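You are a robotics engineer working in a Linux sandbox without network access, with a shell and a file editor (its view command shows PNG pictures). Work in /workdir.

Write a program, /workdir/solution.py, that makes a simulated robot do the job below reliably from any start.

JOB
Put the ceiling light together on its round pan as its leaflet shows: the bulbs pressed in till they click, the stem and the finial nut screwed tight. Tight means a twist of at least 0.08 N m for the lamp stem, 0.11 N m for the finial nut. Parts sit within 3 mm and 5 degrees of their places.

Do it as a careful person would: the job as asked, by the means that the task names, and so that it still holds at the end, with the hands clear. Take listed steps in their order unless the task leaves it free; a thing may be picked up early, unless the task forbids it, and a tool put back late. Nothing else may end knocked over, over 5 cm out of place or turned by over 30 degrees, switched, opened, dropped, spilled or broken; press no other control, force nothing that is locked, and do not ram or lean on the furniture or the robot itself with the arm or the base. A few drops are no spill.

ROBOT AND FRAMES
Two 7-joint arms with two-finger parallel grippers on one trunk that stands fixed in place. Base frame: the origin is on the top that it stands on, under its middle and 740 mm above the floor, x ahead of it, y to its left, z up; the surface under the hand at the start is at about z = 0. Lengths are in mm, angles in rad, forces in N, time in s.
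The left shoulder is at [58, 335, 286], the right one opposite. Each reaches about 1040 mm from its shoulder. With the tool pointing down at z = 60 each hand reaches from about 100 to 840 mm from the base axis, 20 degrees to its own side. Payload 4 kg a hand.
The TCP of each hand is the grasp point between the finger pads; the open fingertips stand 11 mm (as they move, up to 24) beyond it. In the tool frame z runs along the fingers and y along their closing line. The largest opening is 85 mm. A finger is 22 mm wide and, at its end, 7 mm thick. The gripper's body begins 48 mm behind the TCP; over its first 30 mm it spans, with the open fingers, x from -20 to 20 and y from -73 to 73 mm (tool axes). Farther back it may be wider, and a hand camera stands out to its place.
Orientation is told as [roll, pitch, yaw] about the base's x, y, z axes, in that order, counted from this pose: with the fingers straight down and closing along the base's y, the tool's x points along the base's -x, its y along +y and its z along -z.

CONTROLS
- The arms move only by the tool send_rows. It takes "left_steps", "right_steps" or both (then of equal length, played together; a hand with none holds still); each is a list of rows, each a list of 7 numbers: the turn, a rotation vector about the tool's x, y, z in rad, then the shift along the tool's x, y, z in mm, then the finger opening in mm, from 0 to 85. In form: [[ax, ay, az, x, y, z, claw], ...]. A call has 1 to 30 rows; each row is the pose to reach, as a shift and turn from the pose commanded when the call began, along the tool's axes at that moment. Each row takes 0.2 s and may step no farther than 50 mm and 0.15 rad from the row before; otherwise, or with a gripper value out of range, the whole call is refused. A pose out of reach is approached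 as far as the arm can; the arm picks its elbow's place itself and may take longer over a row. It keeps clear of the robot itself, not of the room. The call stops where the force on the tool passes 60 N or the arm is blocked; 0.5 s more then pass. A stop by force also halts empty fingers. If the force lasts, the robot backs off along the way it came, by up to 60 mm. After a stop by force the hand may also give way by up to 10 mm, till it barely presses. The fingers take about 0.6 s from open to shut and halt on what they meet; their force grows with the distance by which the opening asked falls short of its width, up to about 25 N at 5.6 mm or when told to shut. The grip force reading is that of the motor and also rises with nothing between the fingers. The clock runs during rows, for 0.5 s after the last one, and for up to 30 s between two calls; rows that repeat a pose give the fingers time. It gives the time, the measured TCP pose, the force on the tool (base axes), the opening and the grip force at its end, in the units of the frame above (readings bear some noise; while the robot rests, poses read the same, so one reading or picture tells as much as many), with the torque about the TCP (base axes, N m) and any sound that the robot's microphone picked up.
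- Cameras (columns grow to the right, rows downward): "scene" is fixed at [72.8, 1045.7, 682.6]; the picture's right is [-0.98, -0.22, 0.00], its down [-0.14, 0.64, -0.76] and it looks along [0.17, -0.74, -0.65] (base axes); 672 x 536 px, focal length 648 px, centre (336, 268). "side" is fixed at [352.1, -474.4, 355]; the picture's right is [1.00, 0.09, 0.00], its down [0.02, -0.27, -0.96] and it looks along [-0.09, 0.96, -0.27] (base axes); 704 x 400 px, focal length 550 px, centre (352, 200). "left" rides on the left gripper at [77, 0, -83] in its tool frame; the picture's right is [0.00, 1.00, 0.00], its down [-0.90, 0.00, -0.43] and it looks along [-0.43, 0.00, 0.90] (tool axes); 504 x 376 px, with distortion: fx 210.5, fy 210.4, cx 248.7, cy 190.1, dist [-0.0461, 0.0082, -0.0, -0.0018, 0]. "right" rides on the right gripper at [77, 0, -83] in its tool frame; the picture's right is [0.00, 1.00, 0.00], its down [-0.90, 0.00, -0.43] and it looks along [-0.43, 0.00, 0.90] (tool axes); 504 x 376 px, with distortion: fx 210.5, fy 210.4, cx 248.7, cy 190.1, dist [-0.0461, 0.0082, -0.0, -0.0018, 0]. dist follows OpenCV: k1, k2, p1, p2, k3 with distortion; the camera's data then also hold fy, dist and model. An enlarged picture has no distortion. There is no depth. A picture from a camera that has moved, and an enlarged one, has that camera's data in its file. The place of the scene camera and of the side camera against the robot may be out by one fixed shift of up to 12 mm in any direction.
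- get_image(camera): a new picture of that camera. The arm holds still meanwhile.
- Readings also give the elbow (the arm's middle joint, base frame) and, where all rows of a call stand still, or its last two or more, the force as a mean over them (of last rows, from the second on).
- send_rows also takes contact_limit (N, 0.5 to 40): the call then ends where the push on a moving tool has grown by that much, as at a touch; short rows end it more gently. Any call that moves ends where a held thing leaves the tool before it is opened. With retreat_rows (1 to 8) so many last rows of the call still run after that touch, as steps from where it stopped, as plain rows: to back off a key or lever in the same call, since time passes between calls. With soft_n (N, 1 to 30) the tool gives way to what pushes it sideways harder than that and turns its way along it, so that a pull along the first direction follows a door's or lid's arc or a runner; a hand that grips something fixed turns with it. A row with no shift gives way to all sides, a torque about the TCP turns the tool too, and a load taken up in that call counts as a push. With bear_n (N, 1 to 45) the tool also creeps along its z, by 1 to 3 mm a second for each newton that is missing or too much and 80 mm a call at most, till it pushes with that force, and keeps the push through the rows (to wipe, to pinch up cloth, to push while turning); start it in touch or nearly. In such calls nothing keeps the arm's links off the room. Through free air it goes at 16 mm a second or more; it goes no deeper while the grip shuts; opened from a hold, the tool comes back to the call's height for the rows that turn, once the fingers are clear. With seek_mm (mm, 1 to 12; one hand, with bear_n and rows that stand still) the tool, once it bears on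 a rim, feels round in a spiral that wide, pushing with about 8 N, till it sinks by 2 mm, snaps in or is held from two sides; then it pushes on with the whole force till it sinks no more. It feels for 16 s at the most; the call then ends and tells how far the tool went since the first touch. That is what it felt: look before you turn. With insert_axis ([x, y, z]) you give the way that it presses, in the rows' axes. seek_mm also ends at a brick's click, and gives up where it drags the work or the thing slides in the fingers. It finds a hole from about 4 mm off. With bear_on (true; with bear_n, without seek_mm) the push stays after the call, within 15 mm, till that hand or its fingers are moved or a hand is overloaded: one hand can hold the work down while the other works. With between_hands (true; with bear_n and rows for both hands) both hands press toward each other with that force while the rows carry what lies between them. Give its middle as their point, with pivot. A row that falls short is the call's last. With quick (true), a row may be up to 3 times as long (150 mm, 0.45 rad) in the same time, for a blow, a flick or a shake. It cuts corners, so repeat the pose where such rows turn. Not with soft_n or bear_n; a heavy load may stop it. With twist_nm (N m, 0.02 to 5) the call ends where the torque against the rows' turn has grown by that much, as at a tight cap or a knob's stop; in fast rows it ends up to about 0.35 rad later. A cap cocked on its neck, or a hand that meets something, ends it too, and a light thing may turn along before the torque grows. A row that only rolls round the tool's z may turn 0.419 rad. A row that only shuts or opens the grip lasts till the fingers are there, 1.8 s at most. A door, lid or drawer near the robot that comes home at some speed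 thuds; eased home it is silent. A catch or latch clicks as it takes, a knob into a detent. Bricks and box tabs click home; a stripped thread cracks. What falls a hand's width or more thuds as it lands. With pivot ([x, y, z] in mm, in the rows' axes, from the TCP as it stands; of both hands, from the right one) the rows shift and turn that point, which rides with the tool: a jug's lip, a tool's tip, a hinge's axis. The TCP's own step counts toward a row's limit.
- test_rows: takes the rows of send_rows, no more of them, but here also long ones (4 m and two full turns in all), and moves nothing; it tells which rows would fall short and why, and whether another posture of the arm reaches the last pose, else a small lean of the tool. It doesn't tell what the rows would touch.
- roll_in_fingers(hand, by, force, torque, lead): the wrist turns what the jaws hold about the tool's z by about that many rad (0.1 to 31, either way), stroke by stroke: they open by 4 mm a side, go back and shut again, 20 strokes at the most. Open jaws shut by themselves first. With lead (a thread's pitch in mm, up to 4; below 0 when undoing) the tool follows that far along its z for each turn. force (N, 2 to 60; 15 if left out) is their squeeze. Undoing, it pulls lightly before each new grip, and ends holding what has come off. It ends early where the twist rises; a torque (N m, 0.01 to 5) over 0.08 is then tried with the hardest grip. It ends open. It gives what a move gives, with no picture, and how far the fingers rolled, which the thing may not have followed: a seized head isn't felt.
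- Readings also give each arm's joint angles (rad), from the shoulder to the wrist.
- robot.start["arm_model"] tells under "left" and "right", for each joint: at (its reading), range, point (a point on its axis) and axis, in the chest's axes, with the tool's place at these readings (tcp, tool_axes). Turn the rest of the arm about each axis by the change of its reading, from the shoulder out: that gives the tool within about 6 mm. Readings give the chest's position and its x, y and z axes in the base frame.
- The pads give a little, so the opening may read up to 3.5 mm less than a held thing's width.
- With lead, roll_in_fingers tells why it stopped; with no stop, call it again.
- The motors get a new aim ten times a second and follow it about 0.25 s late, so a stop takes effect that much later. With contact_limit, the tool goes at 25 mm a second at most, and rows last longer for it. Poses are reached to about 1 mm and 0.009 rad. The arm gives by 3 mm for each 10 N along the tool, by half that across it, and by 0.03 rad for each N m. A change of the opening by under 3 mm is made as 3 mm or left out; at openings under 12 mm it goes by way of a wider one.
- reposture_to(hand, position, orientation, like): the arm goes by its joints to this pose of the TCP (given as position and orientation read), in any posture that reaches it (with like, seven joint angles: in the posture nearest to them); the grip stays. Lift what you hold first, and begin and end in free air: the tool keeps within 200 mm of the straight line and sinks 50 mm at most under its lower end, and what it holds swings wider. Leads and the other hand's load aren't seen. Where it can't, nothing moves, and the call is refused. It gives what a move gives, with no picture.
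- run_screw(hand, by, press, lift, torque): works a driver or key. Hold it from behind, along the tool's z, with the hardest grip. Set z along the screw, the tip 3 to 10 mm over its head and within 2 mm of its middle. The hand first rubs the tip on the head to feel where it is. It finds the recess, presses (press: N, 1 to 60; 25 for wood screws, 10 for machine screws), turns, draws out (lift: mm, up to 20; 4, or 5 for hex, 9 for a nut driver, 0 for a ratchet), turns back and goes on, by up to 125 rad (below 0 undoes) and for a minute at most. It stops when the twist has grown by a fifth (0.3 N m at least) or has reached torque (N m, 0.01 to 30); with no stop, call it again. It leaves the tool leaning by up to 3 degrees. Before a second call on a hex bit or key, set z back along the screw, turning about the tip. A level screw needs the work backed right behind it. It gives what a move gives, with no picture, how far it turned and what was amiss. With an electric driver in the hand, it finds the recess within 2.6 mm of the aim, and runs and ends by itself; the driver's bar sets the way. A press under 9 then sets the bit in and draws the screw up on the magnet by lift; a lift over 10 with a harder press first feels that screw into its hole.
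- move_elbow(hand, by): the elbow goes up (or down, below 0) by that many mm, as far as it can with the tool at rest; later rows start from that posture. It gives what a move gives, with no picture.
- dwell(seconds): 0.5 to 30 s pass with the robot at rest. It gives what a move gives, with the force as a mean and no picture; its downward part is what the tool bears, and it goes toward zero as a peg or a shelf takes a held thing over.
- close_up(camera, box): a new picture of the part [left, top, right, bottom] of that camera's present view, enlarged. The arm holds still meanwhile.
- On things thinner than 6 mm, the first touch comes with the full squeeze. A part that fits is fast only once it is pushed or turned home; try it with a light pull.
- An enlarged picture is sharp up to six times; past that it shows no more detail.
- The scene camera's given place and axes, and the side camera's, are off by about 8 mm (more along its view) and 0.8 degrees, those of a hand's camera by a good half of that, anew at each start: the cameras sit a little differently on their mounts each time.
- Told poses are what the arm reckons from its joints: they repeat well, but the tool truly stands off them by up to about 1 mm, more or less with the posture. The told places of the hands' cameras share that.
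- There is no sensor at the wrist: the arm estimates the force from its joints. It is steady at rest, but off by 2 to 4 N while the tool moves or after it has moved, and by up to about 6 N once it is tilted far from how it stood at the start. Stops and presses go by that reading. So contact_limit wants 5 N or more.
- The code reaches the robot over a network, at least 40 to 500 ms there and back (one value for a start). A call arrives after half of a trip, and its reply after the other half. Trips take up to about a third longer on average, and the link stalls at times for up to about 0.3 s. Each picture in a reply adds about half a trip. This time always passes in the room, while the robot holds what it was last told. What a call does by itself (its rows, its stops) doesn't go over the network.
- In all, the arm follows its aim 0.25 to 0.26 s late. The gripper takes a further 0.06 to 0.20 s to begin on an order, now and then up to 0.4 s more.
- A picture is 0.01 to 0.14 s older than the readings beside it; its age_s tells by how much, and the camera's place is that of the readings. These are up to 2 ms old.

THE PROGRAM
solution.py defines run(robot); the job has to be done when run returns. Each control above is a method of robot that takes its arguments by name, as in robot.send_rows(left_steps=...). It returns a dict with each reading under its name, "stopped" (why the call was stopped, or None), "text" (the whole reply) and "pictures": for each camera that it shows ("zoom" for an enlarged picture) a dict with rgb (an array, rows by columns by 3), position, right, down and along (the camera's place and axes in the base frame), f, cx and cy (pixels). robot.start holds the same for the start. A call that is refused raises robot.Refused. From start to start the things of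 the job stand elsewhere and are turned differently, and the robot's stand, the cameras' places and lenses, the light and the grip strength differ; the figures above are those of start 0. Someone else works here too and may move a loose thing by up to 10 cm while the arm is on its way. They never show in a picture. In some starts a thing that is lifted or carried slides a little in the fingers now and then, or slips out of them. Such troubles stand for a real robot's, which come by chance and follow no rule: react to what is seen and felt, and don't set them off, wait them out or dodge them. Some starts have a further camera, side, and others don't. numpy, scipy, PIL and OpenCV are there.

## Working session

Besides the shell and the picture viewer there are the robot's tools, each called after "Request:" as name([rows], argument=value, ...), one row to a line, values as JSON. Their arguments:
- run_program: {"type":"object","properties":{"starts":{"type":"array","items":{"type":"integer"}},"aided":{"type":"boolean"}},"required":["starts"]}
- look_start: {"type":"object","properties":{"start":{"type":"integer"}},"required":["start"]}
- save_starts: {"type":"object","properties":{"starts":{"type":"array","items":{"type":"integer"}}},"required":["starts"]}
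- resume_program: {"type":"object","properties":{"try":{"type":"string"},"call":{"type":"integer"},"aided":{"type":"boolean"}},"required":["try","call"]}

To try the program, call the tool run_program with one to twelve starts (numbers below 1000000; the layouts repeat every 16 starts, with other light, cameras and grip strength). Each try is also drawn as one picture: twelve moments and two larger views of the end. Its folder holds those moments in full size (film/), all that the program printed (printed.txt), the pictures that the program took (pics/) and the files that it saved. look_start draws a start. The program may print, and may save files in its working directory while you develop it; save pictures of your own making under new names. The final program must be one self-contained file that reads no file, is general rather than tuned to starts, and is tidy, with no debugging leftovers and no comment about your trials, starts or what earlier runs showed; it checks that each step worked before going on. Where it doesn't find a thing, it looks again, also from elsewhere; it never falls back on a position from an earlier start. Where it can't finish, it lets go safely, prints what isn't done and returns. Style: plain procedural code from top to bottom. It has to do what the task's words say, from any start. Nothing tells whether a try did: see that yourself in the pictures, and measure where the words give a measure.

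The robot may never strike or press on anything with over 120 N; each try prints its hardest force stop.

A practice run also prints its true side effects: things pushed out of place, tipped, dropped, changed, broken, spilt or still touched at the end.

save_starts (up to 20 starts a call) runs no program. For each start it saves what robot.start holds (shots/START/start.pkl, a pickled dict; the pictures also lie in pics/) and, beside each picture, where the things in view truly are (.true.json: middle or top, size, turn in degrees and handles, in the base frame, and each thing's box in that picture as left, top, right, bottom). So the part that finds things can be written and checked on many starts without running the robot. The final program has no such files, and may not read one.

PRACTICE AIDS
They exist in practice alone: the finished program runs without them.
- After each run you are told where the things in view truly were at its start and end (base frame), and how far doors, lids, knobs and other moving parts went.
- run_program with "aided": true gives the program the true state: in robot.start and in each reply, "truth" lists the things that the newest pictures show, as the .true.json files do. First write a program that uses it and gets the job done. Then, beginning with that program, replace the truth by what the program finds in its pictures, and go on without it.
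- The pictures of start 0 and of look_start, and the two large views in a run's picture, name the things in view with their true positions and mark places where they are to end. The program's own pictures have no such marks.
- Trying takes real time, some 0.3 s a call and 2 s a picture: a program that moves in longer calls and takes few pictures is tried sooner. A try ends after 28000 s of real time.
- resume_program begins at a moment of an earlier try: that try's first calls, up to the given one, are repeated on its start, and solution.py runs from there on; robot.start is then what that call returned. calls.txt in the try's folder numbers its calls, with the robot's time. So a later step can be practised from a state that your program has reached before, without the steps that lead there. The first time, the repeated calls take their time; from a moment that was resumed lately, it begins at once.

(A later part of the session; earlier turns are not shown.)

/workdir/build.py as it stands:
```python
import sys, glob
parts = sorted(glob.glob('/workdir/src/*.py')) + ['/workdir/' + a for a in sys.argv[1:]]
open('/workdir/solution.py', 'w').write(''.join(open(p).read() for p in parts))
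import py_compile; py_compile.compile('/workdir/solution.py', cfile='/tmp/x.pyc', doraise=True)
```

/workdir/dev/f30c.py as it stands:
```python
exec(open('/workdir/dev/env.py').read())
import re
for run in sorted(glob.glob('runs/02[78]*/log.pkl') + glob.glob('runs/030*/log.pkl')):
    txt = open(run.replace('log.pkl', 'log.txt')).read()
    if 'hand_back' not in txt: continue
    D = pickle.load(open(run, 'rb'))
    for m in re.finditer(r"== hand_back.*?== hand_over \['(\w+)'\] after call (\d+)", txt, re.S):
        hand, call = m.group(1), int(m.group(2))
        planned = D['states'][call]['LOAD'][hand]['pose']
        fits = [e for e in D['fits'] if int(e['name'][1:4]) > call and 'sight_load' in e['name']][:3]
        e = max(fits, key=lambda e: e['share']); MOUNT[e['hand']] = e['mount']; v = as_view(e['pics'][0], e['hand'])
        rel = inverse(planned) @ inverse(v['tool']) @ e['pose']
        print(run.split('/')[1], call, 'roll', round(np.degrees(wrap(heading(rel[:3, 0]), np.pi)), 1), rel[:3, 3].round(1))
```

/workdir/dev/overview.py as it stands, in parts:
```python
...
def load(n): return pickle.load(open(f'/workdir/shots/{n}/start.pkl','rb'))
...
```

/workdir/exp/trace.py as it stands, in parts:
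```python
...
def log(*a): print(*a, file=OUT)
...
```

View /workdir/runs/030_start89/film.png

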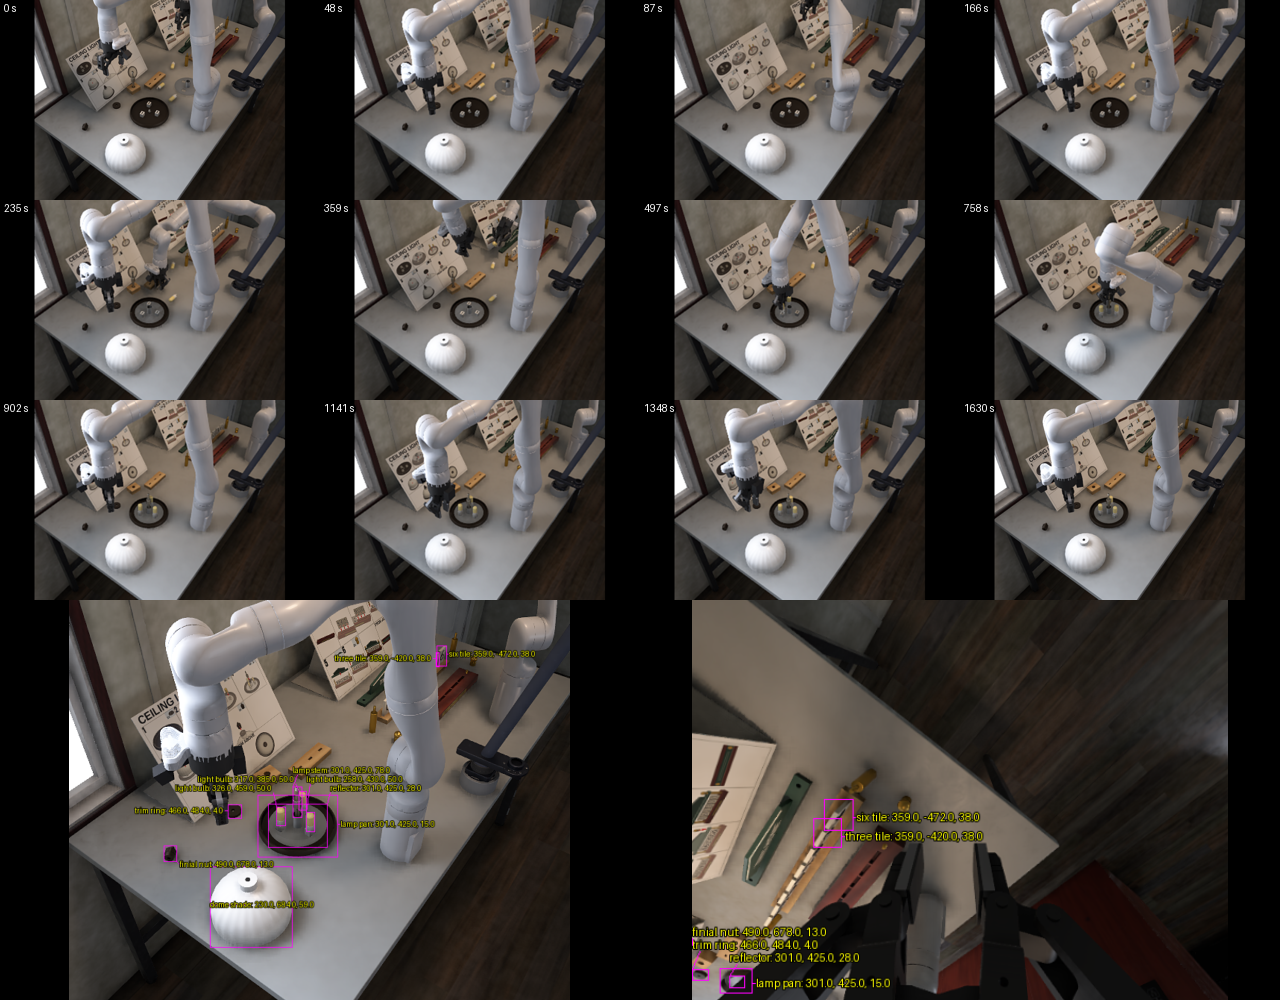

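Request:
save_starts(starts=[100,101,102,103,104,105,106,107,108,109,110,111,112,113,114,115,116,117,118,119])

```text
shots/100: start.pkl, pics/000_scene.true.json, pics/000_right.true.json, pics/000_left.true.json, pics/000_side.true.json
shots/101: start.pkl, pics/000_scene.true.json, pics/000_right.true.json, pics/000_left.true.json, pics/000_side.true.json
shots/102: start.pkl, pics/000_scene.true.json, pics/000_right.true.json, pics/000_left.true.json, pics/000_side.true.json
shots/103: start.pkl, pics/000_scene.true.json, pics/000_right.true.json, pics/000_left.true.json, pics/000_side.true.json
shots/104: start.pkl, pics/000_scene.true.json, pics/000_right.true.json, pics/000_left.true.json, pics/000_side.true.json
shots/105: start.pkl, pics/000_scene.true.json, pics/000_right.true.json, pics/000_left.true.json, pics/000_side.true.json
shots/106: start.pkl, pics/000_scene.true.json, pics/000_right.true.json, pics/000_left.true.json, pics/000_side.true.json
shots/107: start.pkl, pics/000_scene.true.json, pics/000_right.true.json, pics/000_left.true.json, pics/000_side.true.json
shots/108: start.pkl, pics/000_scene.true.json, pics/000_right.true.json, pics/000_left.true.json, pics/000_side.true.json
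shots/109: start.pkl, pics/000_scene.true.json, pics/000_right.true.json, pics/000_left.true.json, pics/000_side.true.json
shots/110: start.pkl, pics/000_scene.true.json, pics/000_right.true.json, pics/000_left.true.json, pics/000_side.true.json
shots/111: start.pkl, pics/000_scene.true.json, pics/000_right.true.json, pics/000_left.true.json, pics/000_side.true.json
shots/112: start.pkl, pics/000_scene.true.json, pics/000_right.true.json, pics/000_left.true.json, pics/000_side.true.json
shots/113: start.pkl, pics/000_scene.true.json, pics/000_right.true.json, pics/000_left.true.json, pics/000_side.true.json
shots/114: start.pkl, pics/000_scene.true.json, pics/000_right.true.json, pics/000_left.true.json, pics/000_side.true.json
shots/115: start.pkl, pics/000_scene.true.json, pics/000_right.true.json, pics/000_left.true.json, pics/000_side.true.json
shots/116: start.pkl, pics/000_scene.true.json, pics/000_right.true.json, pics/000_left.true.json, pics/000_side.true.json
shots/117: start.pkl, pics/000_scene.true.json, pics/000_right.true.json, pics/000_left.true.json, pics/000_side.true.json
shots/118: start.pkl, pics/000_scene.true.json, pics/000_right.true.json, pics/000_left.true.json, pics/000_side.true.json
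shots/119: start.pkl, pics/000_scene.true.json, pics/000_right.true.json, pics/000_left.true.json, pics/000_side.true.json
```

Request:
save_starts(starts=[120,121,122,123,124,125,126,127,128,129,130,131,132,133,134,135,136,137,138,139])

```text
shots/120: start.pkl, pics/000_scene.true.json, pics/000_right.true.json, pics/000_left.true.json, pics/000_side.true.json
shots/121: start.pkl, pics/000_scene.true.json, pics/000_right.true.json, pics/000_left.true.json, pics/000_side.true.json
shots/122: start.pkl, pics/000_scene.true.json, pics/000_right.true.json, pics/000_left.true.json, pics/000_side.true.json
shots/123: start.pkl, pics/000_scene.true.json, pics/000_right.true.json, pics/000_left.true.json, pics/000_side.true.json
shots/124: start.pkl, pics/000_scene.true.json, pics/000_right.true.json, pics/000_left.true.json, pics/000_side.true.json
shots/125: start.pkl, pics/000_scene.true.json, pics/000_right.true.json, pics/000_left.true.json, pics/000_side.true.json
shots/126: start.pkl, pics/000_scene.true.json, pics/000_right.true.json, pics/000_left.true.json, pics/000_side.true.json
shots/127: start.pkl, pics/000_scene.true.json, pics/000_right.true.json, pics/000_left.true.json, pics/000_side.true.json
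shots/128: start.pkl, pics/000_scene.true.json, pics/000_right.true.json, pics/000_left.true.json, pics/000_side.true.json
shots/129: start.pkl, pics/000_scene.true.json, pics/000_right.true.json, pics/000_left.true.json, pics/000_side.true.json
shots/130: start.pkl, pics/000_scene.true.json, pics/000_right.true.json, pics/000_left.true.json, pics/000_side.true.json
shots/131: start.pkl, pics/000_scene.true.json, pics/000_right.true.json, pics/000_left.true.json, pics/000_side.true.json
shots/132: start.pkl, pics/000_scene.true.json, pics/000_right.true.json, pics/000_left.true.json, pics/000_side.true.json
shots/133: start.pkl, pics/000_scene.true.json, pics/000_right.true.json, pics/000_left.true.json, pics/000_side.true.json
shots/134: start.pkl, pics/000_scene.true.json, pics/000_right.true.json, pics/000_left.true.json, pics/000_side.true.json
shots/135: start.pkl, pics/000_scene.true.json, pics/000_right.true.json, pics/000_left.true.json, pics/000_side.true.json
shots/136: start.pkl, pics/000_scene.true.json, pics/000_right.true.json, pics/000_left.true.json, pics/000_side.true.json
shots/137: start.pkl, pics/000_scene.true.json, pics/000_right.true.json, pics/000_left.true.json, pics/000_side.true.json
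shots/138: start.pkl, pics/000_scene.true.json, pics/000_right.true.json, pics/000_left.true.json, pics/000_side.true.json
shots/139: start.pkl, pics/000_scene.true.json, pics/000_right.true.json, pics/000_left.true.json, pics/000_side.true.json
```

Request:
save_starts(starts=[140,141,142,143,144,145,146,147,148,149,150,151,152,153,154,155,156,157,158,159])

```text
shots/140: start.pkl, pics/000_scene.true.json, pics/000_right.true.json, pics/000_left.true.json, pics/000_side.true.json
shots/141: start.pkl, pics/000_scene.true.json, pics/000_right.true.json, pics/000_left.true.json, pics/000_side.true.json
shots/142: start.pkl, pics/000_scene.true.json, pics/000_right.true.json, pics/000_left.true.json, pics/000_side.true.json
shots/143: start.pkl, pics/000_scene.true.json, pics/000_right.true.json, pics/000_left.true.json, pics/000_side.true.json
shots/144: start.pkl, pics/000_scene.true.json, pics/000_right.true.json, pics/000_left.true.json, pics/000_side.true.json
shots/145: start.pkl, pics/000_scene.true.json, pics/000_right.true.json, pics/000_left.true.json, pics/000_side.true.json
shots/146: start.pkl, pics/000_scene.true.json, pics/000_right.true.json, pics/000_left.true.json, pics/000_side.true.json
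shots/147: start.pkl, pics/000_scene.true.json, pics/000_right.true.json, pics/000_left.true.json, pics/000_side.true.json
shots/148: start.pkl, pics/000_scene.true.json, pics/000_right.true.json, pics/000_left.true.json, pics/000_side.true.json
shots/149: start.pkl, pics/000_scene.true.json, pics/000_right.true.json, pics/000_left.true.json, pics/000_side.true.json
shots/150: start.pkl, pics/000_scene.true.json, pics/000_right.true.json, pics/000_left.true.json, pics/000_side.true.json
shots/151: start.pkl, pics/000_scene.true.json, pics/000_right.true.json, pics/000_left.true.json, pics/000_side.true.json
shots/152: start.pkl, pics/000_scene.true.json, pics/000_right.true.json, pics/000_left.true.json, pics/000_side.true.json
shots/153: start.pkl, pics/000_scene.true.json, pics/000_right.true.json, pics/000_left.true.json, pics/000_side.true.json
shots/154: start.pkl, pics/000_scene.true.json, pics/000_right.true.json, pics/000_left.true.json, pics/000_side.true.json
shots/155: start.pkl, pics/000_scene.true.json, pics/000_right.true.json, pics/000_left.true.json, pics/000_side.true.json
shots/156: start.pkl, pics/000_scene.true.json, pics/000_right.true.json, pics/000_left.true.json, pics/000_side.true.json
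shots/157: start.pkl, pics/000_scene.true.json, pics/000_right.true.json, pics/000_left.true.json, pics/000_side.true.json
shots/158: start.pkl, pics/000_scene.true.json, pics/000_right.true.json, pics/000_left.true.json, pics/000_side.true.json
shots/159: start.pkl, pics/000_scene.true.json, pics/000_right.true.json, pics/000_left.true.json, pics/000_side.true.json
```

Request:
save_starts(starts=[160,161,162,163,164,165,166,167,168,169,170,171,172,173,174,175,176,177,178,89])

```text
shots/160: start.pkl, pics/000_scene.true.json, pics/000_right.true.json, pics/000_left.true.json, pics/000_side.true.json
shots/161: start.pkl, pics/000_scene.true.json, pics/000_right.true.json, pics/000_left.true.json, pics/000_side.true.json
shots/162: start.pkl, pics/000_scene.true.json, pics/000_right.true.json, pics/000_left.true.json, pics/000_side.true.json
shots/163: start.pkl, pics/000_scene.true.json, pics/000_right.true.json, pics/000_left.true.json, pics/000_side.true.json
shots/164: start.pkl, pics/000_scene.true.json, pics/000_right.true.json, pics/000_left.true.json, pics/000_side.true.json
shots/165: start.pkl, pics/000_scene.true.json, pics/000_right.true.json, pics/000_left.true.json, pics/000_side.true.json
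shots/166: start.pkl, pics/000_scene.true.json, pics/000_right.true.json, pics/000_left.true.json, pics/000_side.true.json
shots/167: start.pkl, pics/000_scene.true.json, pics/000_right.true.json, pics/000_left.true.json, pics/000_side.true.json
shots/168: start.pkl, pics/000_scene.true.json, pics/000_right.true.json, pics/000_left.true.json, pics/000_side.true.json
shots/169: start.pkl, pics/000_scene.true.json, pics/000_right.true.json, pics/000_left.true.json, pics/000_side.true.json
shots/170: start.pkl, pics/000_scene.true.json, pics/000_right.true.json, pics/000_left.true.json, pics/000_side.true.json
shots/171: start.pkl, pics/000_scene.true.json, pics/000_right.true.json, pics/000_left.true.json, pics/000_side.true.json
shots/172: start.pkl, pics/000_scene.true.json, pics/000_right.true.json, pics/000_left.true.json, pics/000_side.true.json
shots/173: start.pkl, pics/000_scene.true.json, pics/000_right.true.json, pics/000_left.true.json, pics/000_side.true.json
shots/174: start.pkl, pics/000_scene.true.json, pics/000_right.true.json, pics/000_left.true.json, pics/000_side.true.json
shots/175: start.pkl, pics/000_scene.true.json, pics/000_right.true.json, pics/000_left.true.json, pics/000_side.true.json
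shots/176: start.pkl, pics/000_scene.true.json, pics/000_right.true.json, pics/000_left.true.json, pics/000_side.true.json
shots/177: start.pkl, pics/000_scene.true.json, pics/000_right.true.json, pics/000_left.true.json, pics/000_side.true.json
shots/178: start.pkl, pics/000_scene.true.json, pics/000_right.true.json, pics/000_left.true.json, pics/000_side.true.json
shots/89: start.pkl, pics/000_scene.true.json, pics/000_right.true.json, pics/000_left.true.json, pics/000_side.true.json
```

```bash
cd /workdir && cat > dev/bright.py <<'EOF'
import pickle, glob, numpy as np, cv2
rows = []
for f in glob.glob('shots/*/start.pkl'):
    n = int(f.split('/')[1]); S = pickle.load(open(f, 'rb'))
    for h in ('left', 'right'):
        im = S['pictures'][h]['rgb'].astype(np.float32); g = im.mean(2)
        top = im[:200].reshape(-1, 3); lv = np.quantile(top.mean(1), 0.75)
        sel = top[abs(top.mean(1) - lv) < 8]; c = np.median(sel, 0)
        res = g - cv2.medianBlur(g, 5); grain = 1.48 * np.median(abs(res))
        gx = np.hypot(cv2.Sobel(g, -1, 1, 0), cv2.Sobel(g, -1, 0, 1)); gb = cv2.GaussianBlur(g, (0, 0), 2); gxb = np.hypot(cv2.Sobel(gb, -1, 1, 0), cv2.Sobel(gb, -1, 0, 1))
        rows.append((n, h == 'left', lv, np.log(c[0] / c[2]), np.log(c[1] ** 2 / c[0] / c[2]), grain, np.quantile(gx, 0.99) / np.quantile(gxb, 0.99)))
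R = np.array(rows); np.set_printoptions(suppress=True, precision=2, linewidth=200)
for k, name in ((2, 'level'), (3, 'warm'), (4, 'green'), (5, 'grain'), (6, 'sharp')):
    v = R[:, k].copy()
    if k == 2:
        for l in range(16):
            for h in (0, 1):
                m = (R[:, 0] % 16 == l) & (R[:, 1] == h); v[m] /= np.median(v[m])
    o = np.argsort(v); f = lambda i: f"{int(R[i, 0])}{'RL'[int(R[i, 1])]}:{v[i]:.2f}" + (f"({R[i, 2]:.0f})" if k == 2 else '')
    print(name, 'median', round(np.median(v), 2), '| low', *map(f, o[:7]), '| high', *map(f, o[-9:]))
EOF
python3 dev/bright.py
```

```text
level median 1.0 | low 136L:0.75(78) 14R:0.79(87) 173R:0.80(93) 141L:0.80(100) 144R:0.82(100) 113L:0.83(88) 7L:0.84(98) | high 120L:1.23(128) 148R:1.23(125) 140R:1.23(139) 100R:1.25(126) 111L:1.26(145) 174R:1.29(144) 145L:1.41(150) 89L:1.45(186) 142L:1.46(176)
warm median 0.17 | low 3L:-0.15 144L:-0.04 113L:0.01 135L:0.02 148L:0.02 137L:0.02 109L:0.02 | high 164R:0.31 141R:0.32 144R:0.33 5R:0.33 176R:0.34 159R:0.37 131R:0.37 133R:0.38 142R:0.55
green median 0.01 | low 142R:-0.08 2L:-0.06 106L:-0.05 161L:-0.04 112L:-0.04 142L:-0.04 164L:-0.03 | high 101R:0.05 124R:0.05 149R:0.05 163R:0.06 11R:0.06 146R:0.06 134R:0.07 107R:0.07 3L:0.08
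grain median 0.99 | low 8L:0.49 13R:0.49 145L:0.49 151R:0.49 11R:0.49 145R:0.49 130R:0.49 | high 174L:2.47 139R:2.47 136R:2.47 100L:2.47 142R:2.47 123R:2.47 121L:2.47 127R:2.47 140L:2.47
sharp median 2.12 | low 155L:1.41 161L:1.42 136L:1.53 175L:1.57 7L:1.58 103L:1.61 151L:1.61 | high 139L:2.56 122R:2.57 137L:2.57 142R:2.58 103R:2.58 6R:2.60 137R:2.61 160R:2.66 128R:2.71
```

```bash
cd /workdir
grep -n "def screw_tight" -A 14 src/i_steps.py && python3 build.py exp/trace.py && python3 -c "import ast; ast.parse(open('solution.py').read())" && grep -c "def _run" solution.py; rm -rf /tmp/src_032 && cp -r src /tmp/src_032
```

```text
350:def screw_tight(robot, hand):
351-    """Screws down the part that stands on its thread, till the twist rises to its torque at the thread's end.
352-    The strokes are short, since in long ones the arm wanders and drags the lamp."""
353-    load, side, turned = LOAD.pop(hand), heading(AIM[hand][:3, 0]), 0
354-    kind = load["kind"]
355-    z = AIM[hand][2, 3] - max(0, inverse(load["pose"])[2, 3] - tip_of(load["width"]) - PARTS[kind]["floor"])
356-    for _ in range(32):
357-        reply = take_readings(robot.roll_in_fingers(hand=hand, by=1.5, force=20, lead=1.5, torque=SCREWED[kind]["torque"]))
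358-        AIM[hand], CLAW[hand], turned = told(hand), opening(hand), turned + reply["fingers rolled"]
359-        if "torque asked" in str(reply["stopped"]) and turned > SCREWED[kind]["turn"]:
360-            return
361-        move(robot, hand, pointing_down(vec(*ROOM["pan"][:2, 3], z - 0.2 * turned), side))
362-    raise Trouble(f"the {kind} didn't come tight")
363-
364-
0
```

Request:
run_program(starts=[80,89,142,145,136,155,106,96])

```text
start 80: the program ran to its end; ended at 1205 s after 571 calls; force stops 0; side effects: none; picture: runs/036_start80/film.png
truly, at the start (base frame, mm): lamp pan middle [238.0, 350.0, 15.0], turned -96.0 degrees; reflector middle [143.0, 122.0, 20.0], turned 164.0 degrees; dome shade middle [174.0, 603.0, 59.0], turned 10.0 degrees; trim ring middle [421.0, 505.0, 4.0], turned -91.0 degrees; light bulb middle [417.0, 504.0, 19.0], turned 83.0 degrees; light bulb middle [521.0, 134.0, 11.0], turned -31.0 degrees; light bulb middle [296.0, 121.0, 11.0], turned -180.0 degrees; lamp stem middle [419.0, 375.0, 68.0], turned -105.0 degrees; finial nut middle [480.0, 286.0, 13.0], turned 6.0 degrees; sign post middle [355.0, -20.0, 47.0], turned -90.0 degrees; zero tile middle [359.0, -108.0, 38.0], turned -90.0 degrees; ball cap middle [270.0, -25.0, 18.0], turned -90.0 degrees; nine tile middle [359.0, -160.0, 38.0], turned -90.0 degrees; stem block middle [419.0, 375.0, 13.0], turned -105.0 degrees; five tile middle [359.0, -212.0, 38.0], turned -90.0 degrees; leaflet middle [613.0, 404.0, 133.0], turned -89.0 degrees
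truly, at the end (base frame, mm): lamp pan middle [273.0, 351.0, 15.0], turned -100.0 degrees; reflector middle [274.0, 351.0, 28.0], turned -100.0 degrees; dome shade middle [274.0, 351.0, 67.0], turned -59.0 degrees; trim ring middle [273.0, 351.0, 130.0], turned -112.0 degrees; light bulb middle [287.0, 310.0, 50.0], turned 79.0 degrees; light bulb middle [230.0, 358.0, 50.0], turned 80.0 degrees; light bulb middle [301.0, 383.0, 50.0], turned -100.0 degrees; lamp stem middle [273.0, 351.0, 79.0], turned -99.0 degrees; finial nut middle [273.0, 351.0, 153.0], turned 161.0 degrees; six tile middle [359.0, -472.0, 38.0], turned -90.0 degrees; three tile middle [359.0, -420.0, 38.0], turned -90.0 degrees
Setback: the right hand didn't get hold of the reflector

start 89: the program ran to its end; ended at 1521 s after 730 calls; force stops 0; side effects: none; picture: runs/036_start89/film.png
truly, at the start (base frame, mm): lamp pan middle [299.0, 421.0, 15.0], turned -79.0 degrees; reflector middle [249.0, 135.0, 20.0], turned -178.0 degrees; dome shade middle [230.0, 684.0, 59.0], turned 39.0 degrees; trim ring middle [466.0, 484.0, 4.0], turned 78.0 degrees; light bulb middle [259.0, 268.0, 11.0], turned 173.0 degrees; light bulb middle [414.0, 39.0, 11.0], turned 30.0 degrees; light bulb middle [366.0, 234.0, 11.0], turned -176.0 degrees; lamp stem middle [471.0, 338.0, 68.0], turned -101.0 degrees; finial nut middle [490.0, 678.0, 13.0], turned 33.0 degrees; sign post middle [355.0, -20.0, 47.0], turned -90.0 degrees; zero tile middle [359.0, -108.0, 38.0], turned -90.0 degrees; ball cap middle [270.0, -25.0, 18.0], turned -90.0 degrees; nine tile middle [359.0, -160.0, 38.0], turned -90.0 degrees; five tile middle [359.0, -212.0, 38.0], turned -90.0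 degrees; bulb block middle [420.0, 210.0, 9.0], turned -90.0 degrees; leaflet middle [613.0, 363.0, 133.0], turned -90.0 degrees
truly, at the end (base frame, mm): lamp pan middle [298.0, 422.0, 15.0], turned -80.0 degrees; reflector middle [298.0, 422.0, 28.0], turned -80.0 degrees; dome shade middle [298.0, 424.0, 67.0], turned 3.0 degrees; trim ring middle [298.0, 423.0, 130.0], turned 70.0 degrees; light bulb middle [326.0, 389.0, 50.0], turned -79.0 degrees; light bulb middle [256.0, 415.0, 50.0], turned -79.0 degrees; light bulb middle [313.0, 463.0, 50.0], turned -80.0 degrees; lamp stem middle [298.0, 422.0, 79.0], turned -75.0 degrees; finial nut middle [298.0, 422.0, 153.0], turned -141.0 degrees; six tile middle [359.0, -472.0, 38.0], turned -90.0 degrees; three tile middle [359.0, -420.0, 38.0], turned -90.0 degrees
Setback: the left hand didn't get hold of the reflector
Setback: the bulb didn't go down into its place
Setback: the bulb didn't go down into its place
Setback: the bulb didn't go down into its place

start 142: the program ran to its end; ended at 1035 s after 458 calls; force stops 0; side effects: none; picture: runs/036_start142/film.png
truly, at the start (base frame, mm): lamp pan middle [287.0, 382.0, 15.0], turned -97.0 degrees; reflector middle [197.0, 79.0, 20.0], turned -110.0 degrees; dome shade middle [312.0, 631.0, 59.0], turned -87.0 degrees; trim ring middle [483.0, 241.0, 4.0], turned -71.0 degrees; light bulb middle [485.0, 194.0, 11.0], turned -65.0 degrees; light bulb middle [466.0, 119.0, 11.0], turned 26.0 degrees; light bulb middle [414.0, 16.0, 11.0], turned 75.0 degrees; lamp stem middle [438.0, 315.0, 68.0], turned -92.0 degrees; finial nut middle [458.0, 518.0, 13.0], turned 52.0 degrees; leaflet middle [619.0, 360.0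, 133.0], turned -90.0 degrees; sign post middle [355.0, -70.0, 47.0], turned -90.0 degrees; stem block middle [438.0, 315.0, 13.0], turned -92.0 degrees; bulb block middle [417.0, 168.0, 9.0], turned -92.0 degrees; ball cap middle [270.0, -75.0, 18.0], turned -90.0 degrees; zero tile middle [359.0, -158.0, 38.0], turned -90.0 degrees; nine tile middle [359.0, -210.0, 38.0], turned -90.0 degrees
truly, at the end (base frame, mm): lamp pan middle [287.0, 382.0, 15.0], turned -97.0 degrees; reflector middle [287.0, 382.0, 28.0], turned -98.0 degrees; dome shade middle [288.0, 382.0, 67.0], turned -125.0 degrees; trim ring middle [287.0, 382.0, 130.0], turned -104.0 degrees; light bulb middle [304.0, 343.0, 50.0], turned -95.0 degrees; light bulb middle [244.0, 388.0, 50.0], turned -98.0 degrees; light bulb middle [313.0, 417.0, 50.0], turned -96.0 degrees; lamp stem middle [287.0, 382.0, 79.0], turned -83.0 degrees; finial nut middle [287.0, 382.0, 153.0], turned -132.0 degrees; six tile middle [359.0, -522.0, 38.0], turned -90.0 degrees; three tile middle [359.0, -470.0, 38.0], turned -90.0 degrees; zero tile middle [359.0, -418.0, 38.0], turned -90.0 degrees

start 145: the program ran to its end; ended at 1069 s after 456 calls; force stops 0; side effects: none; picture: runs/036_start145/film.png
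truly, at the start (base frame, mm): lamp pan middle [290.0, 113.0, 15.0], turned -88.0 degrees; reflector middle [216.0, -137.0, 20.0], turned 134.0 degrees; dome shade middle [321.0, 357.0, 59.0], turned 14.0 degrees; trim ring middle [442.0, 202.0, 4.0], turned -64.0 degrees; light bulb middle [391.0, 167.0, 11.0], turned 13.0 degrees; light bulb middle [542.0, -161.0, 11.0], turned -30.0 degrees; light bulb middle [473.0, 12.0, 11.0], turned 105.0 degrees; lamp stem middle [464.0, 70.0, 68.0], turned -86.0 degrees; finial nut middle [469.0, 397.0, 13.0], turned 142.0 degrees; stem block middle [464.0, 70.0, 13.0], turned -86.0 degrees; leaflet middle [619.0, 110.0, 133.0], turned -90.0 degrees; bulb block middle [420.0, -90.0, 9.0], turned -90.0 degrees
truly, at the end (base frame, mm): lamp pan middle [290.0, 113.0, 15.0], turned -88.0 degrees; reflector middle [291.0, 113.0, 28.0], turned -89.0 degrees; dome shade middle [292.0, 113.0, 67.0], turned -30.0 degrees; trim ring middle [291.0, 113.0, 130.0], turned -58.0 degrees; light bulb middle [247.0, 112.0, 50.0], turned 90.0 degrees; light bulb middle [313.0, 77.0, 50.0], turned 91.0 degrees; light bulb middle [311.0, 151.0, 50.0], turned 92.0 degrees; lamp stem middle [290.0, 113.0, 79.0], turned -69.0 degrees; finial nut middle [290.0, 113.0, 153.0], turned 96.0 degrees; three tile middle [360.0, -720.0, 38.0], turned -90.0 degrees; zero tile middle [360.0, -668.0, 38.0], turned -90.0 degrees; six tile middle [360.0, -772.0, 38.0], turned -90.0 degrees; two tile middle [360.0, -616.0, 38.0], turned -90.0 degrees; sign plinth middle [250.0, -590.0, 19.0], turned -90.0 degrees; dollar tile middle [360.0, -564.0, 38.0], turned -90.0 degrees; tile rack middle [360.0, -590.0, 8.0], turned -90.0 degrees

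start 136: the program ran to its end; ended at 1111 s after 404 calls; force stops 0; side effects: none; picture: runs/036_start136/film.png
truly, at the start (base frame, mm): lamp pan middle [263.0, 149.0, 15.0], turned -89.0 degrees; reflector middle [151.0, -169.0, 20.0], turned 59.0 degrees; dome shade middle [276.0, 365.0, 59.0], turned -173.0 degrees; trim ring middle [472.0, 382.0, 4.0], turned 91.0 degrees; light bulb middle [333.0, -242.0, 11.0], turned -156.0 degrees; light bulb middle [467.0, -255.0, 11.0], turned -67.0 degrees; light bulb middle [290.0, -80.0, 11.0], turned 24.0 degrees; lamp stem middle [444.0, 40.0, 68.0], turned -85.0 degrees; finial nut middle [449.0, 277.0, 13.0], turned -38.0 degrees; bulb block middle [420.0, -90.0, 9.0], turned -90.0 degrees; stem block middle [444.0, 40.0, 13.0], turned -85.0 degrees; leaflet middle [614.0, 58.0, 133.0], turned -90.0 degrees; sign post middle [355.0, -320.0, 47.0], turned -90.0 degrees; ball cap middle [270.0, -325.0, 18.0], turned -90.0 degrees
truly, at the end (base frame, mm): lamp pan middle [263.0, 149.0, 15.0], turned -90.0 degrees; reflector middle [263.0, 149.0, 28.0], turned -90.0 degrees; dome shade middle [263.0, 148.0, 67.0], turned 129.0 degrees; trim ring middle [263.0, 148.0, 130.0], turned 56.0 degrees; light bulb middle [220.0, 149.0, 50.0], turned 89.0 degrees; light bulb middle [284.0, 186.0, 50.0], turned -89.0 degrees; light bulb middle [284.0, 112.0, 50.0], turned 90.0 degrees; lamp stem middle [263.0, 149.0, 79.0], turned -66.0 degrees; finial nut middle [263.0, 149.0, 153.0], turned 105.0 degrees; three tile middle [359.0, -720.0, 38.0], turned -90.0 degrees; zero tile middle [359.0, -668.0, 38.0], turned -90.0 degrees; six tile middle [359.0, -772.0, 38.0], turned -90.0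 degrees; two tile middle [359.0, -616.0, 38.0], turned -90.0 degrees; sign plinth middle [250.0, -590.0, 19.0], turned -90.0 degrees; dollar tile middle [359.0, -564.0, 38.0], turned -90.0 degrees; tile rack middle [360.0, -590.0, 8.0], turned -90.0 degrees

start 155: the program ran to its end; ended at 1026 s after 437 calls; force stops 0; side effects: none; picture: runs/036_start155/film.png
truly, at the start (base frame, mm): lamp pan middle [236.0, 21.0, 15.0], turned 7.0 degrees; reflector middle [213.0, -230.0, 20.0], turned -93.0 degrees; dome shade middle [236.0, 279.0, 59.0], turned 175.0 degrees; trim ring middle [406.0, 155.0, 4.0], turned -80.0 degrees; light bulb middle [472.0, -110.0, 11.0], turned 143.0 degrees; light bulb middle [356.0, -216.0, 11.0], turned 179.0 degrees; light bulb middle [446.0, -310.0, 11.0], turned 138.0 degrees; lamp stem middle [395.0, 75.0, 68.0], turned -103.0 degrees; finial nut middle [426.0, 250.0, 13.0], turned -49.0 degrees; bulb block middle [420.0, -190.0, 9.0], turned -90.0 degrees; leaflet middle [617.0, 32.0, 133.0], turned -92.0 degrees; stem block middle [395.0, 75.0, 13.0], turned -103.0 degrees; sign post middle [355.0, -420.0, 47.0], turned -90.0 degrees; ball cap middle [270.0, -425.0, 18.0], turned -90.0 degrees
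truly, at the end (base frame, mm): lamp pan middle [235.0, 22.0, 15.0], turned 7.0 degrees; dome shade middle [235.0, 21.0, 67.0], turned 168.0 degrees; trim ring middle [235.0, 22.0, 130.0], turned -121.0 degrees; light bulb middle [270.0, 47.0, 50.0], turned -174.0 degrees; light bulb middle [196.0, 39.0, 50.0], turned -174.0 degrees; light bulb middle [240.0, -21.0, 50.0], turned -172.0 degrees; lamp stem middle [235.0, 22.0, 79.0], turned -80.0 degrees; finial nut middle [235.0, 22.0, 153.0], turned 94.0 degrees; two tile middle [359.0, -716.0, 38.0], turned -90.0 degrees; dollar tile middle [359.0, -664.0, 38.0], turned -90.0 degrees; zero tile middle [359.0, -768.0, 38.0], turned -90.0 degrees; sign plinth middle [250.0, -690.0, 19.0], turned -90.0 degrees; five tile middle [359.0, -612.0, 38.0], turned -90.0 degrees; three tile middle [359.0, -820.0, 38.0], turned -90.0 degrees; tile rack middle [360.0, -690.0, 8.0], turned -90.0 degrees; nine tile middle [359.0, -560.0, 38.0], turned -90.0 degrees

start 106: the program ran to its end; ended at 1050 s after 458 calls; force stops 0; side effects: none; picture: runs/036_start106/film.png
truly, at the start (base frame, mm): lamp pan middle [223.0, 467.0, 15.0], turned 175.0 degrees; reflector middle [259.0, 210.0, 20.0], turned -7.0 degrees; dome shade middle [196.0, 746.0, 59.0], turned 156.0 degrees; trim ring middle [448.0, 612.0, 4.0], turned -72.0 degrees; light bulb middle [395.0, 730.0, 11.0], turned 31.0 degrees; light bulb middle [613.0, 285.0, 11.0], turned -25.0 degrees; light bulb middle [478.0, 192.0, 11.0], turned 77.0 degrees; lamp stem middle [468.0, 477.0, 68.0], turned -91.0 degrees; finial nut middle [404.0, 437.0, 13.0], turned -147.0 degrees; sign post middle [355.0, 80.0, 47.0], turned -90.0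 degrees; zero tile middle [359.0, -8.0, 38.0], turned -90.0 degrees; stem block middle [468.0, 477.0, 13.0], turned -91.0 degrees; nine tile middle [359.0, -60.0, 38.0], turned -90.0 degrees; leaflet middle [613.0, 537.0, 133.0], turned -90.0 degrees; ball cap middle [270.0, 75.0, 18.0], turned -90.0 degrees; five tile middle [359.0, -112.0, 38.0], turned -90.0 degrees
truly, at the end (base frame, mm): lamp pan middle [234.0, 479.0, 15.0], turned 175.0 degrees; reflector middle [235.0, 480.0, 28.0], turned 175.0 degrees; dome shade middle [233.0, 480.0, 67.0], turned 122.0 degrees; trim ring middle [233.0, 479.0, 130.0], turned -67.0 degrees; light bulb middle [195.0, 461.0, 50.0], turned -4.0 degrees; light bulb middle [269.0, 454.0, 50.0], turned -4.0 degrees; light bulb middle [237.0, 522.0, 50.0], turned -4.0 degrees; lamp stem middle [234.0, 479.0, 79.0], turned -68.0 degrees; finial nut middle [234.0, 479.0, 153.0], turned -110.0 degrees; stem block middle [467.0, 477.0, 13.0], turned -91.0 degrees; six tile middle [359.0, -372.0, 38.0], turned -90.0 degrees

start 96: the program ran to its end; ended at 1217 s after 544 calls; force stops 0; side effects: none; picture: runs/036_start96/film.png
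truly, at the start (base frame, mm): lamp pan middle [238.0, 349.0, 15.0], turned -97.0 degrees; reflector middle [143.0, 122.0, 20.0], turned 164.0 degrees; dome shade middle [174.0, 603.0, 59.0], turned 10.0 degrees; trim ring middle [421.0, 505.0, 4.0], turned -91.0 degrees; light bulb middle [417.0, 504.0, 19.0], turned 83.0 degrees; light bulb middle [521.0, 134.0, 11.0], turned -31.0 degrees; light bulb middle [296.0, 121.0, 11.0], turned -180.0 degrees; lamp stem middle [419.0, 375.0, 68.0], turned -105.0 degrees; finial nut middle [480.0, 285.0, 13.0], turned 6.0 degrees; sign post middle [355.0, -20.0, 47.0], turned -90.0 degrees; ball cap middle [270.0, -25.0, 18.0], turned -90.0 degrees; zero tile middle [359.0, -108.0, 38.0], turned -90.0 degrees; leaflet middle [613.0, 403.0, 133.0], turned -89.0 degrees; bulb block middle [420.0, 210.0, 9.0], turned -90.0 degrees; nine tile middle [359.0, -160.0, 38.0], turned -90.0 degrees; stem block middle [419.0, 375.0, 13.0], turned -105.0 degrees
truly, at the end (base frame, mm): lamp pan middle [272.0, 349.0, 15.0], turned -101.0 degrees; reflector middle [273.0, 349.0, 28.0], turned -101.0 degrees; dome shade middle [271.0, 350.0, 67.0], turned -48.0 degrees; trim ring middle [271.0, 349.0, 130.0], turned -115.0 degrees; light bulb middle [229.0, 357.0, 50.0], turned -101.0 degrees; light bulb middle [286.0, 308.0, 50.0], turned 79.0 degrees; light bulb middle [300.0, 381.0, 50.0], turned -100.0 degrees; lamp stem middle [272.0, 349.0, 79.0], turned -100.0 degrees; finial nut middle [272.0, 349.0, 153.0], turned -133.0 degrees; six tile middle [359.0, -472.0, 38.0], turned -90.0 degrees; three tile middle [359.0, -420.0, 38.0], turned -90.0 degrees
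Setback: no ring was seen
```

```bash
cd /workdir; grep -E "high reflector" -A 9 runs/036_start155/log.txt | grep -E "high|fit" | cut -c1-150; for s in 80 89; do echo == $s; grep -B 9 -A 14 "didn't get hold of the reflector" runs/036_start$s/log.txt | grep -vE "^   #[0-9]+ .*(330|32[0-9]|33[0-9])\.[0-9]\]" | cut -c1-170; grep -A 2 MAP runs/036_start$s/log.txt | cut -c1-100 | head -8; done; sed -i "s#glob.glob('runs/030\*/log.pkl')#glob.glob('runs/03[06]*/log.pkl')#" dev/f30c.py; python3 dev/f30c.py | grep 036; for s in 80 89 142 145 136 155 106 96; do echo "=== $s"; grep -E "high|torque asked" runs/036_start$s/log.txt | sed 's/.*torque asked.*/TIGHT/' | tr '\n' ';' | sed 's/  */ /g; s/high //g'; echo; done
```

```text
   high reflector 22.5
   high reflector 1.1
      fit f134_010_sight_lamp share 0.83 [237.5, 20.2, -0.3] [-0.0, -0.0, 7.4] moved [-0.3, 0.0, 0.3]
      fit f135_011_sight_lamp share 0.69 [237.5, 20.3, -0.4] [-0.0, -0.0, 7.3] moved [-0.0, 0.0, -0.1]
      fit f136_012_sight_part share 0.74 [237.6, 20.0, 8.3] [-0.1, 0.1, 10.3] moved [1.0, -0.3, 0.7]
== 80
   #100 159.2 send r [141.4, 121.2, 380.1] [0.0, 0.12, 2.86] w36.3 F[-0.5, 1.7, 0.5] q3 -0.9 q7 -2.0  
   #101 162.1 repo r [142.6, 123.0, 380.8] [0.0, 0.12, 2.86] w36.3 F[-0.9, -0.2, 0.0] q3 -0.0 q7 -1.7  
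   #102 163.9 send r [142.7, 122.4, 117.3] [0.0, 0.12, 2.86] w36.3 F[0.1, 0.2, 1.0] q3 -0.0 q7 -1.9  
      fit f103_000_sight_part share 0.93 [143.3, 122.9, 0.1] [0.1, -0.0, 163.9] moved [-0.7, 0.1, 0.0]
   #104 164.9 send r [142.8, 123.6, 114.8] [-0.0, 0.12, 2.86] w36.3 F[-1.4, 0.5, -0.4] q3 -0.0 q7 -1.9  
   #105 169.8 send{'contact_limit': 6} r [143.0, 123.7, 49.4] [-0.0, 0.12, 2.86] w36.3 F[0.4, -0.7, 1.2] q3 0.0 q7 -1.9  
   #106 171.2 send r [143.0, 123.7, 49.4] [-0.0, 0.12, 2.86] w0.0 F[0.4, -0.7, 1.2] q3 0.0 q7 -1.9  
   #107 172.6 send r [143.0, 123.7, 49.4] [-0.0, 0.12, 2.86] w43.3 F[0.5, -0.7, 1.1] q3 0.0 q7 -1.9  
!! TROUBLE in pick: the right hand didn't get hold of the reflector
== take_stock [] after call 107
   #108 173.7 send r [143.0, 123.5, 109.8] [-0.0, 0.12, 2.86] w43.3 F[0.4, 0.8, -0.4] q3 -0.0 q7 -1.9  
   #111 183.0 send r [259.1, -700.4, 381.5] [-0.0, -0.0, 2.24] w43.3 F[-0.1, 1.3, -0.3] q3 1.7 q7 -0.3  
   #112 189.4 repo r [259.8, -701.1, 379.8] [-0.01, -0.01, 2.24] w43.3 F[0.3, 1.8, 0.6] q3 0.1 q7 0.2  
   #115 193.7 send l [212.6, 703.2, 300.7] [-0.0, 0.0, -3.14] w85.0 F[-0.1, 0.6, 2.1] q3 0.5 q7 1.3  
   #118 196.5 send l [212.8, 473.9, 300.7] [0.0, 0.0, -3.14] w85.0 F[1.7, -0.2, 1.1] q3 0.2 q7 0.7  
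   #119 197.2 send l [212.6, 473.6, 300.7] [0.0, 0.0, -3.14] w85.0 F[1.6, -0.6, 1.1] q3 0.2 q7 0.7  
   #122 200.4 send l [211.2, 248.6, 300.1] [-0.0, 0.0, 3.14] w85.0 F[1.3, 0.8, 1.2] q3 -0.4 q7 -0.2  
   #123 201.2 send l [211.7, 248.6, 298.9] [0.0, -0.0, 3.14] w85.0 F[1.2, 0.7, 1.9] q3 -0.4 q7 -0.2  
   #126 204.0 send l [211.4, 24.2, 300.0] [-0.0, 0.0, -3.14] w85.0 F[1.4, 1.2, 2.3] q3 -0.9 q7 -1.3  
   MAP pan [238.2, 349.9, 0.8] [0.0, -0.0, -96.5] 
      reflector [143.2, 122.8, 20.1] 
      dome [174.8, 603.3, 59.6] 
--
   MAP pan [237.9, 349.9, 0.7] [0.0, -0.0, -96.4] 
      reflector [63.6, 177.6, 20.7] 
      dome [174.4, 603.2, 59.6] 
== 89
   #100 174.6 send l [247.1, 133.6, 117.7] [0.0, -0.13, 2.12] w35.5 F[-0.4, 1.0, -0.9] q3 -0.4 q7 -0.1  
      fit f101_000_sight_part share 0.33 [246.0, 133.6, 0.6] [0.1, 0.0, 174.9] moved [-0.3, 0.5, 0.0]
   #102 175.8 send l [247.0, 132.7, 113.4] [-0.0, -0.12, 2.0] w35.5 F[0.3, -1.4, -0.7] q3 -0.4 q7 0.0  
   #103 180.9 send{'contact_limit': 6} l [246.6, 133.1, 48.2] [-0.0, -0.12, 2.0] w35.5 F[0.7, -0.1, 1.2] q3 -0.3 q7 -0.1  
   #104 182.4 send l [246.6, 133.1, 48.3] [-0.0, -0.12, 2.0] w0.0 F[0.7, -0.1, 1.1] q3 -0.3 q7 -0.1  
   #105 183.9 send l [246.6, 133.1, 48.3] [-0.0, -0.12, 2.0] w43.5 F[0.7, -0.1, 1.1] q3 -0.3 q7 -0.1  
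!! TROUBLE in pick: the left hand didn't get hold of the reflector
== take_stock [] after call 105
   #106 185.0 send l [246.6, 132.9, 109.3] [-0.0, -0.12, 2.0] w43.5 F[2.2, -0.5, -2.1] q3 -0.4 q7 -0.0  
   #111 198.5 send l [212.5, 704.3, 300.4] [0.0, 0.0, -3.14] w43.5 F[-1.2, -0.5, -0.2] q3 0.5 q7 1.3  
   #114 201.6 send l [213.0, 473.6, 299.0] [-0.01, -0.0, 3.14] w43.5 F[-1.2, 0.7, -0.1] q3 0.2 q7 0.7  
   #115 202.4 send l [213.4, 474.2, 299.0] [-0.0, -0.01, -3.14] w43.5 F[-1.3, 0.8, -0.2] q3 0.2 q7 0.7  
   #118 206.3 send l [212.4, 247.9, 299.8] [-0.0, 0.0, -3.14] w43.5 F[1.6, 2.2, -0.8] q3 -0.4 q7 -0.2  
   #119 207.2 send l [212.9, 248.2, 299.9] [-0.0, 0.0, -3.14] w43.5 F[1.7, 2.1, -0.9] q3 -0.4 q7 -0.2  
   #122 210.7 send l [212.4, 23.7, 299.9] [-0.0, -0.0, -3.14] w43.5 F[-0.4, 0.9, -2.5] q3 -0.9 q7 -1.3  
   #123 211.8 send l [211.8, 23.8, 350.3] [-0.0, 0.0, -3.14] w43.5 F[-0.1, -0.8, -0.5] q3 -0.9 q7 -1.2  
   #124 214.9 repo l [212.6, 24.5, 349.8] [0.0, 0.0, 3.14] w43.5 F[-1.9, 0.8, 0.0] q3 -0.1 q7 -1.1  
   MAP pan [298.2, 421.0, 1.7] [-0.0, -0.0, -79.2] 
      reflector [248.7, 133.8, 20.6] 
      dome [230.2, 682.4, 58.8] 
--
   MAP pan [298.1, 421.3, 1.9] [-0.0, 0.0, -79.1] 
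      reflector [160.6, 148.3, 20.4] 
      dome [230.3, 682.4, 58.7] 
036_start89 282 roll -9.2 [ 0.  -0.1 -0.8]
036_start89 345 roll 9.7 [ 0.4  0.1 -1.4]
036_start89 508 roll 17.0 [1.1 0.1 0.2]
=== 80
 reflector 1.0; bulb 1.7; bulb -0.2; bulb 3.3; stem 0.1;TIGHT; dome 25.0; dome 24.9; dome 24.9; dome 0.6; ring 16.0; ring 15.6; ring 1.2; finial 0.8;TIGHT;
=== 89
 reflector 0.8; bulb 8.7; bulb 11.1; bulb 8.8; bulb 11.1; bulb 11.1; bulb 11.1; bulb 9.3; bulb 10.8; bulb 10.8; bulb 10.9; bulb 11.1; bulb 10.8; bulb -0.1; bulb 1.7; bulb 12.4; bulb 12.1; bulb 12.4; bulb 12.3; bulb 12.3; bulb 12.3; bulb 2.3; stem -1.0;TIGHT; dome 34.1; dome 33.9; dome -0.6; ring 1.1; finial 0.4;TIGHT;
=== 142
 reflector 0.8; bulb 0.3; bulb 1.1; bulb 0.9; stem -0.9;TIGHT; dome 0.0; ring 0.9; finial 0.4;TIGHT;
=== 145
 reflector 0.5; bulb 1.6; bulb 2.3; bulb 2.7; stem 0.4;TIGHT; dome 0.1; ring 1.2; finial 1.4;TIGHT;
=== 136
 reflector 0.2; bulb 1.1; bulb -0.1; bulb 1.4; stem -0.1;TIGHT; dome 0.1; ring 5.2; finial 0.7;TIGHT;
=== 155
 reflector 22.5; reflector 1.1; bulb 1.6; bulb 2.0; bulb 0.5; stem -0.3;TIGHT; dome 25.0; dome 34.9; dome 0.5; ring 1.5; finial 1.1;TIGHT;
=== 106
 reflector -0.2; bulb 1.4; bulb 2.4; bulb -0.4; stem 7.2; stem -0.4;TIGHT; dome 0.3; ring 0.7; finial 0.9;TIGHT;
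=== 96
 reflector 0.7; bulb 0.1; bulb 2.9; bulb 0.9; stem 0.3;TIGHT; dome 0.4; ring 1.2; finial 0.8;TIGHT;
```

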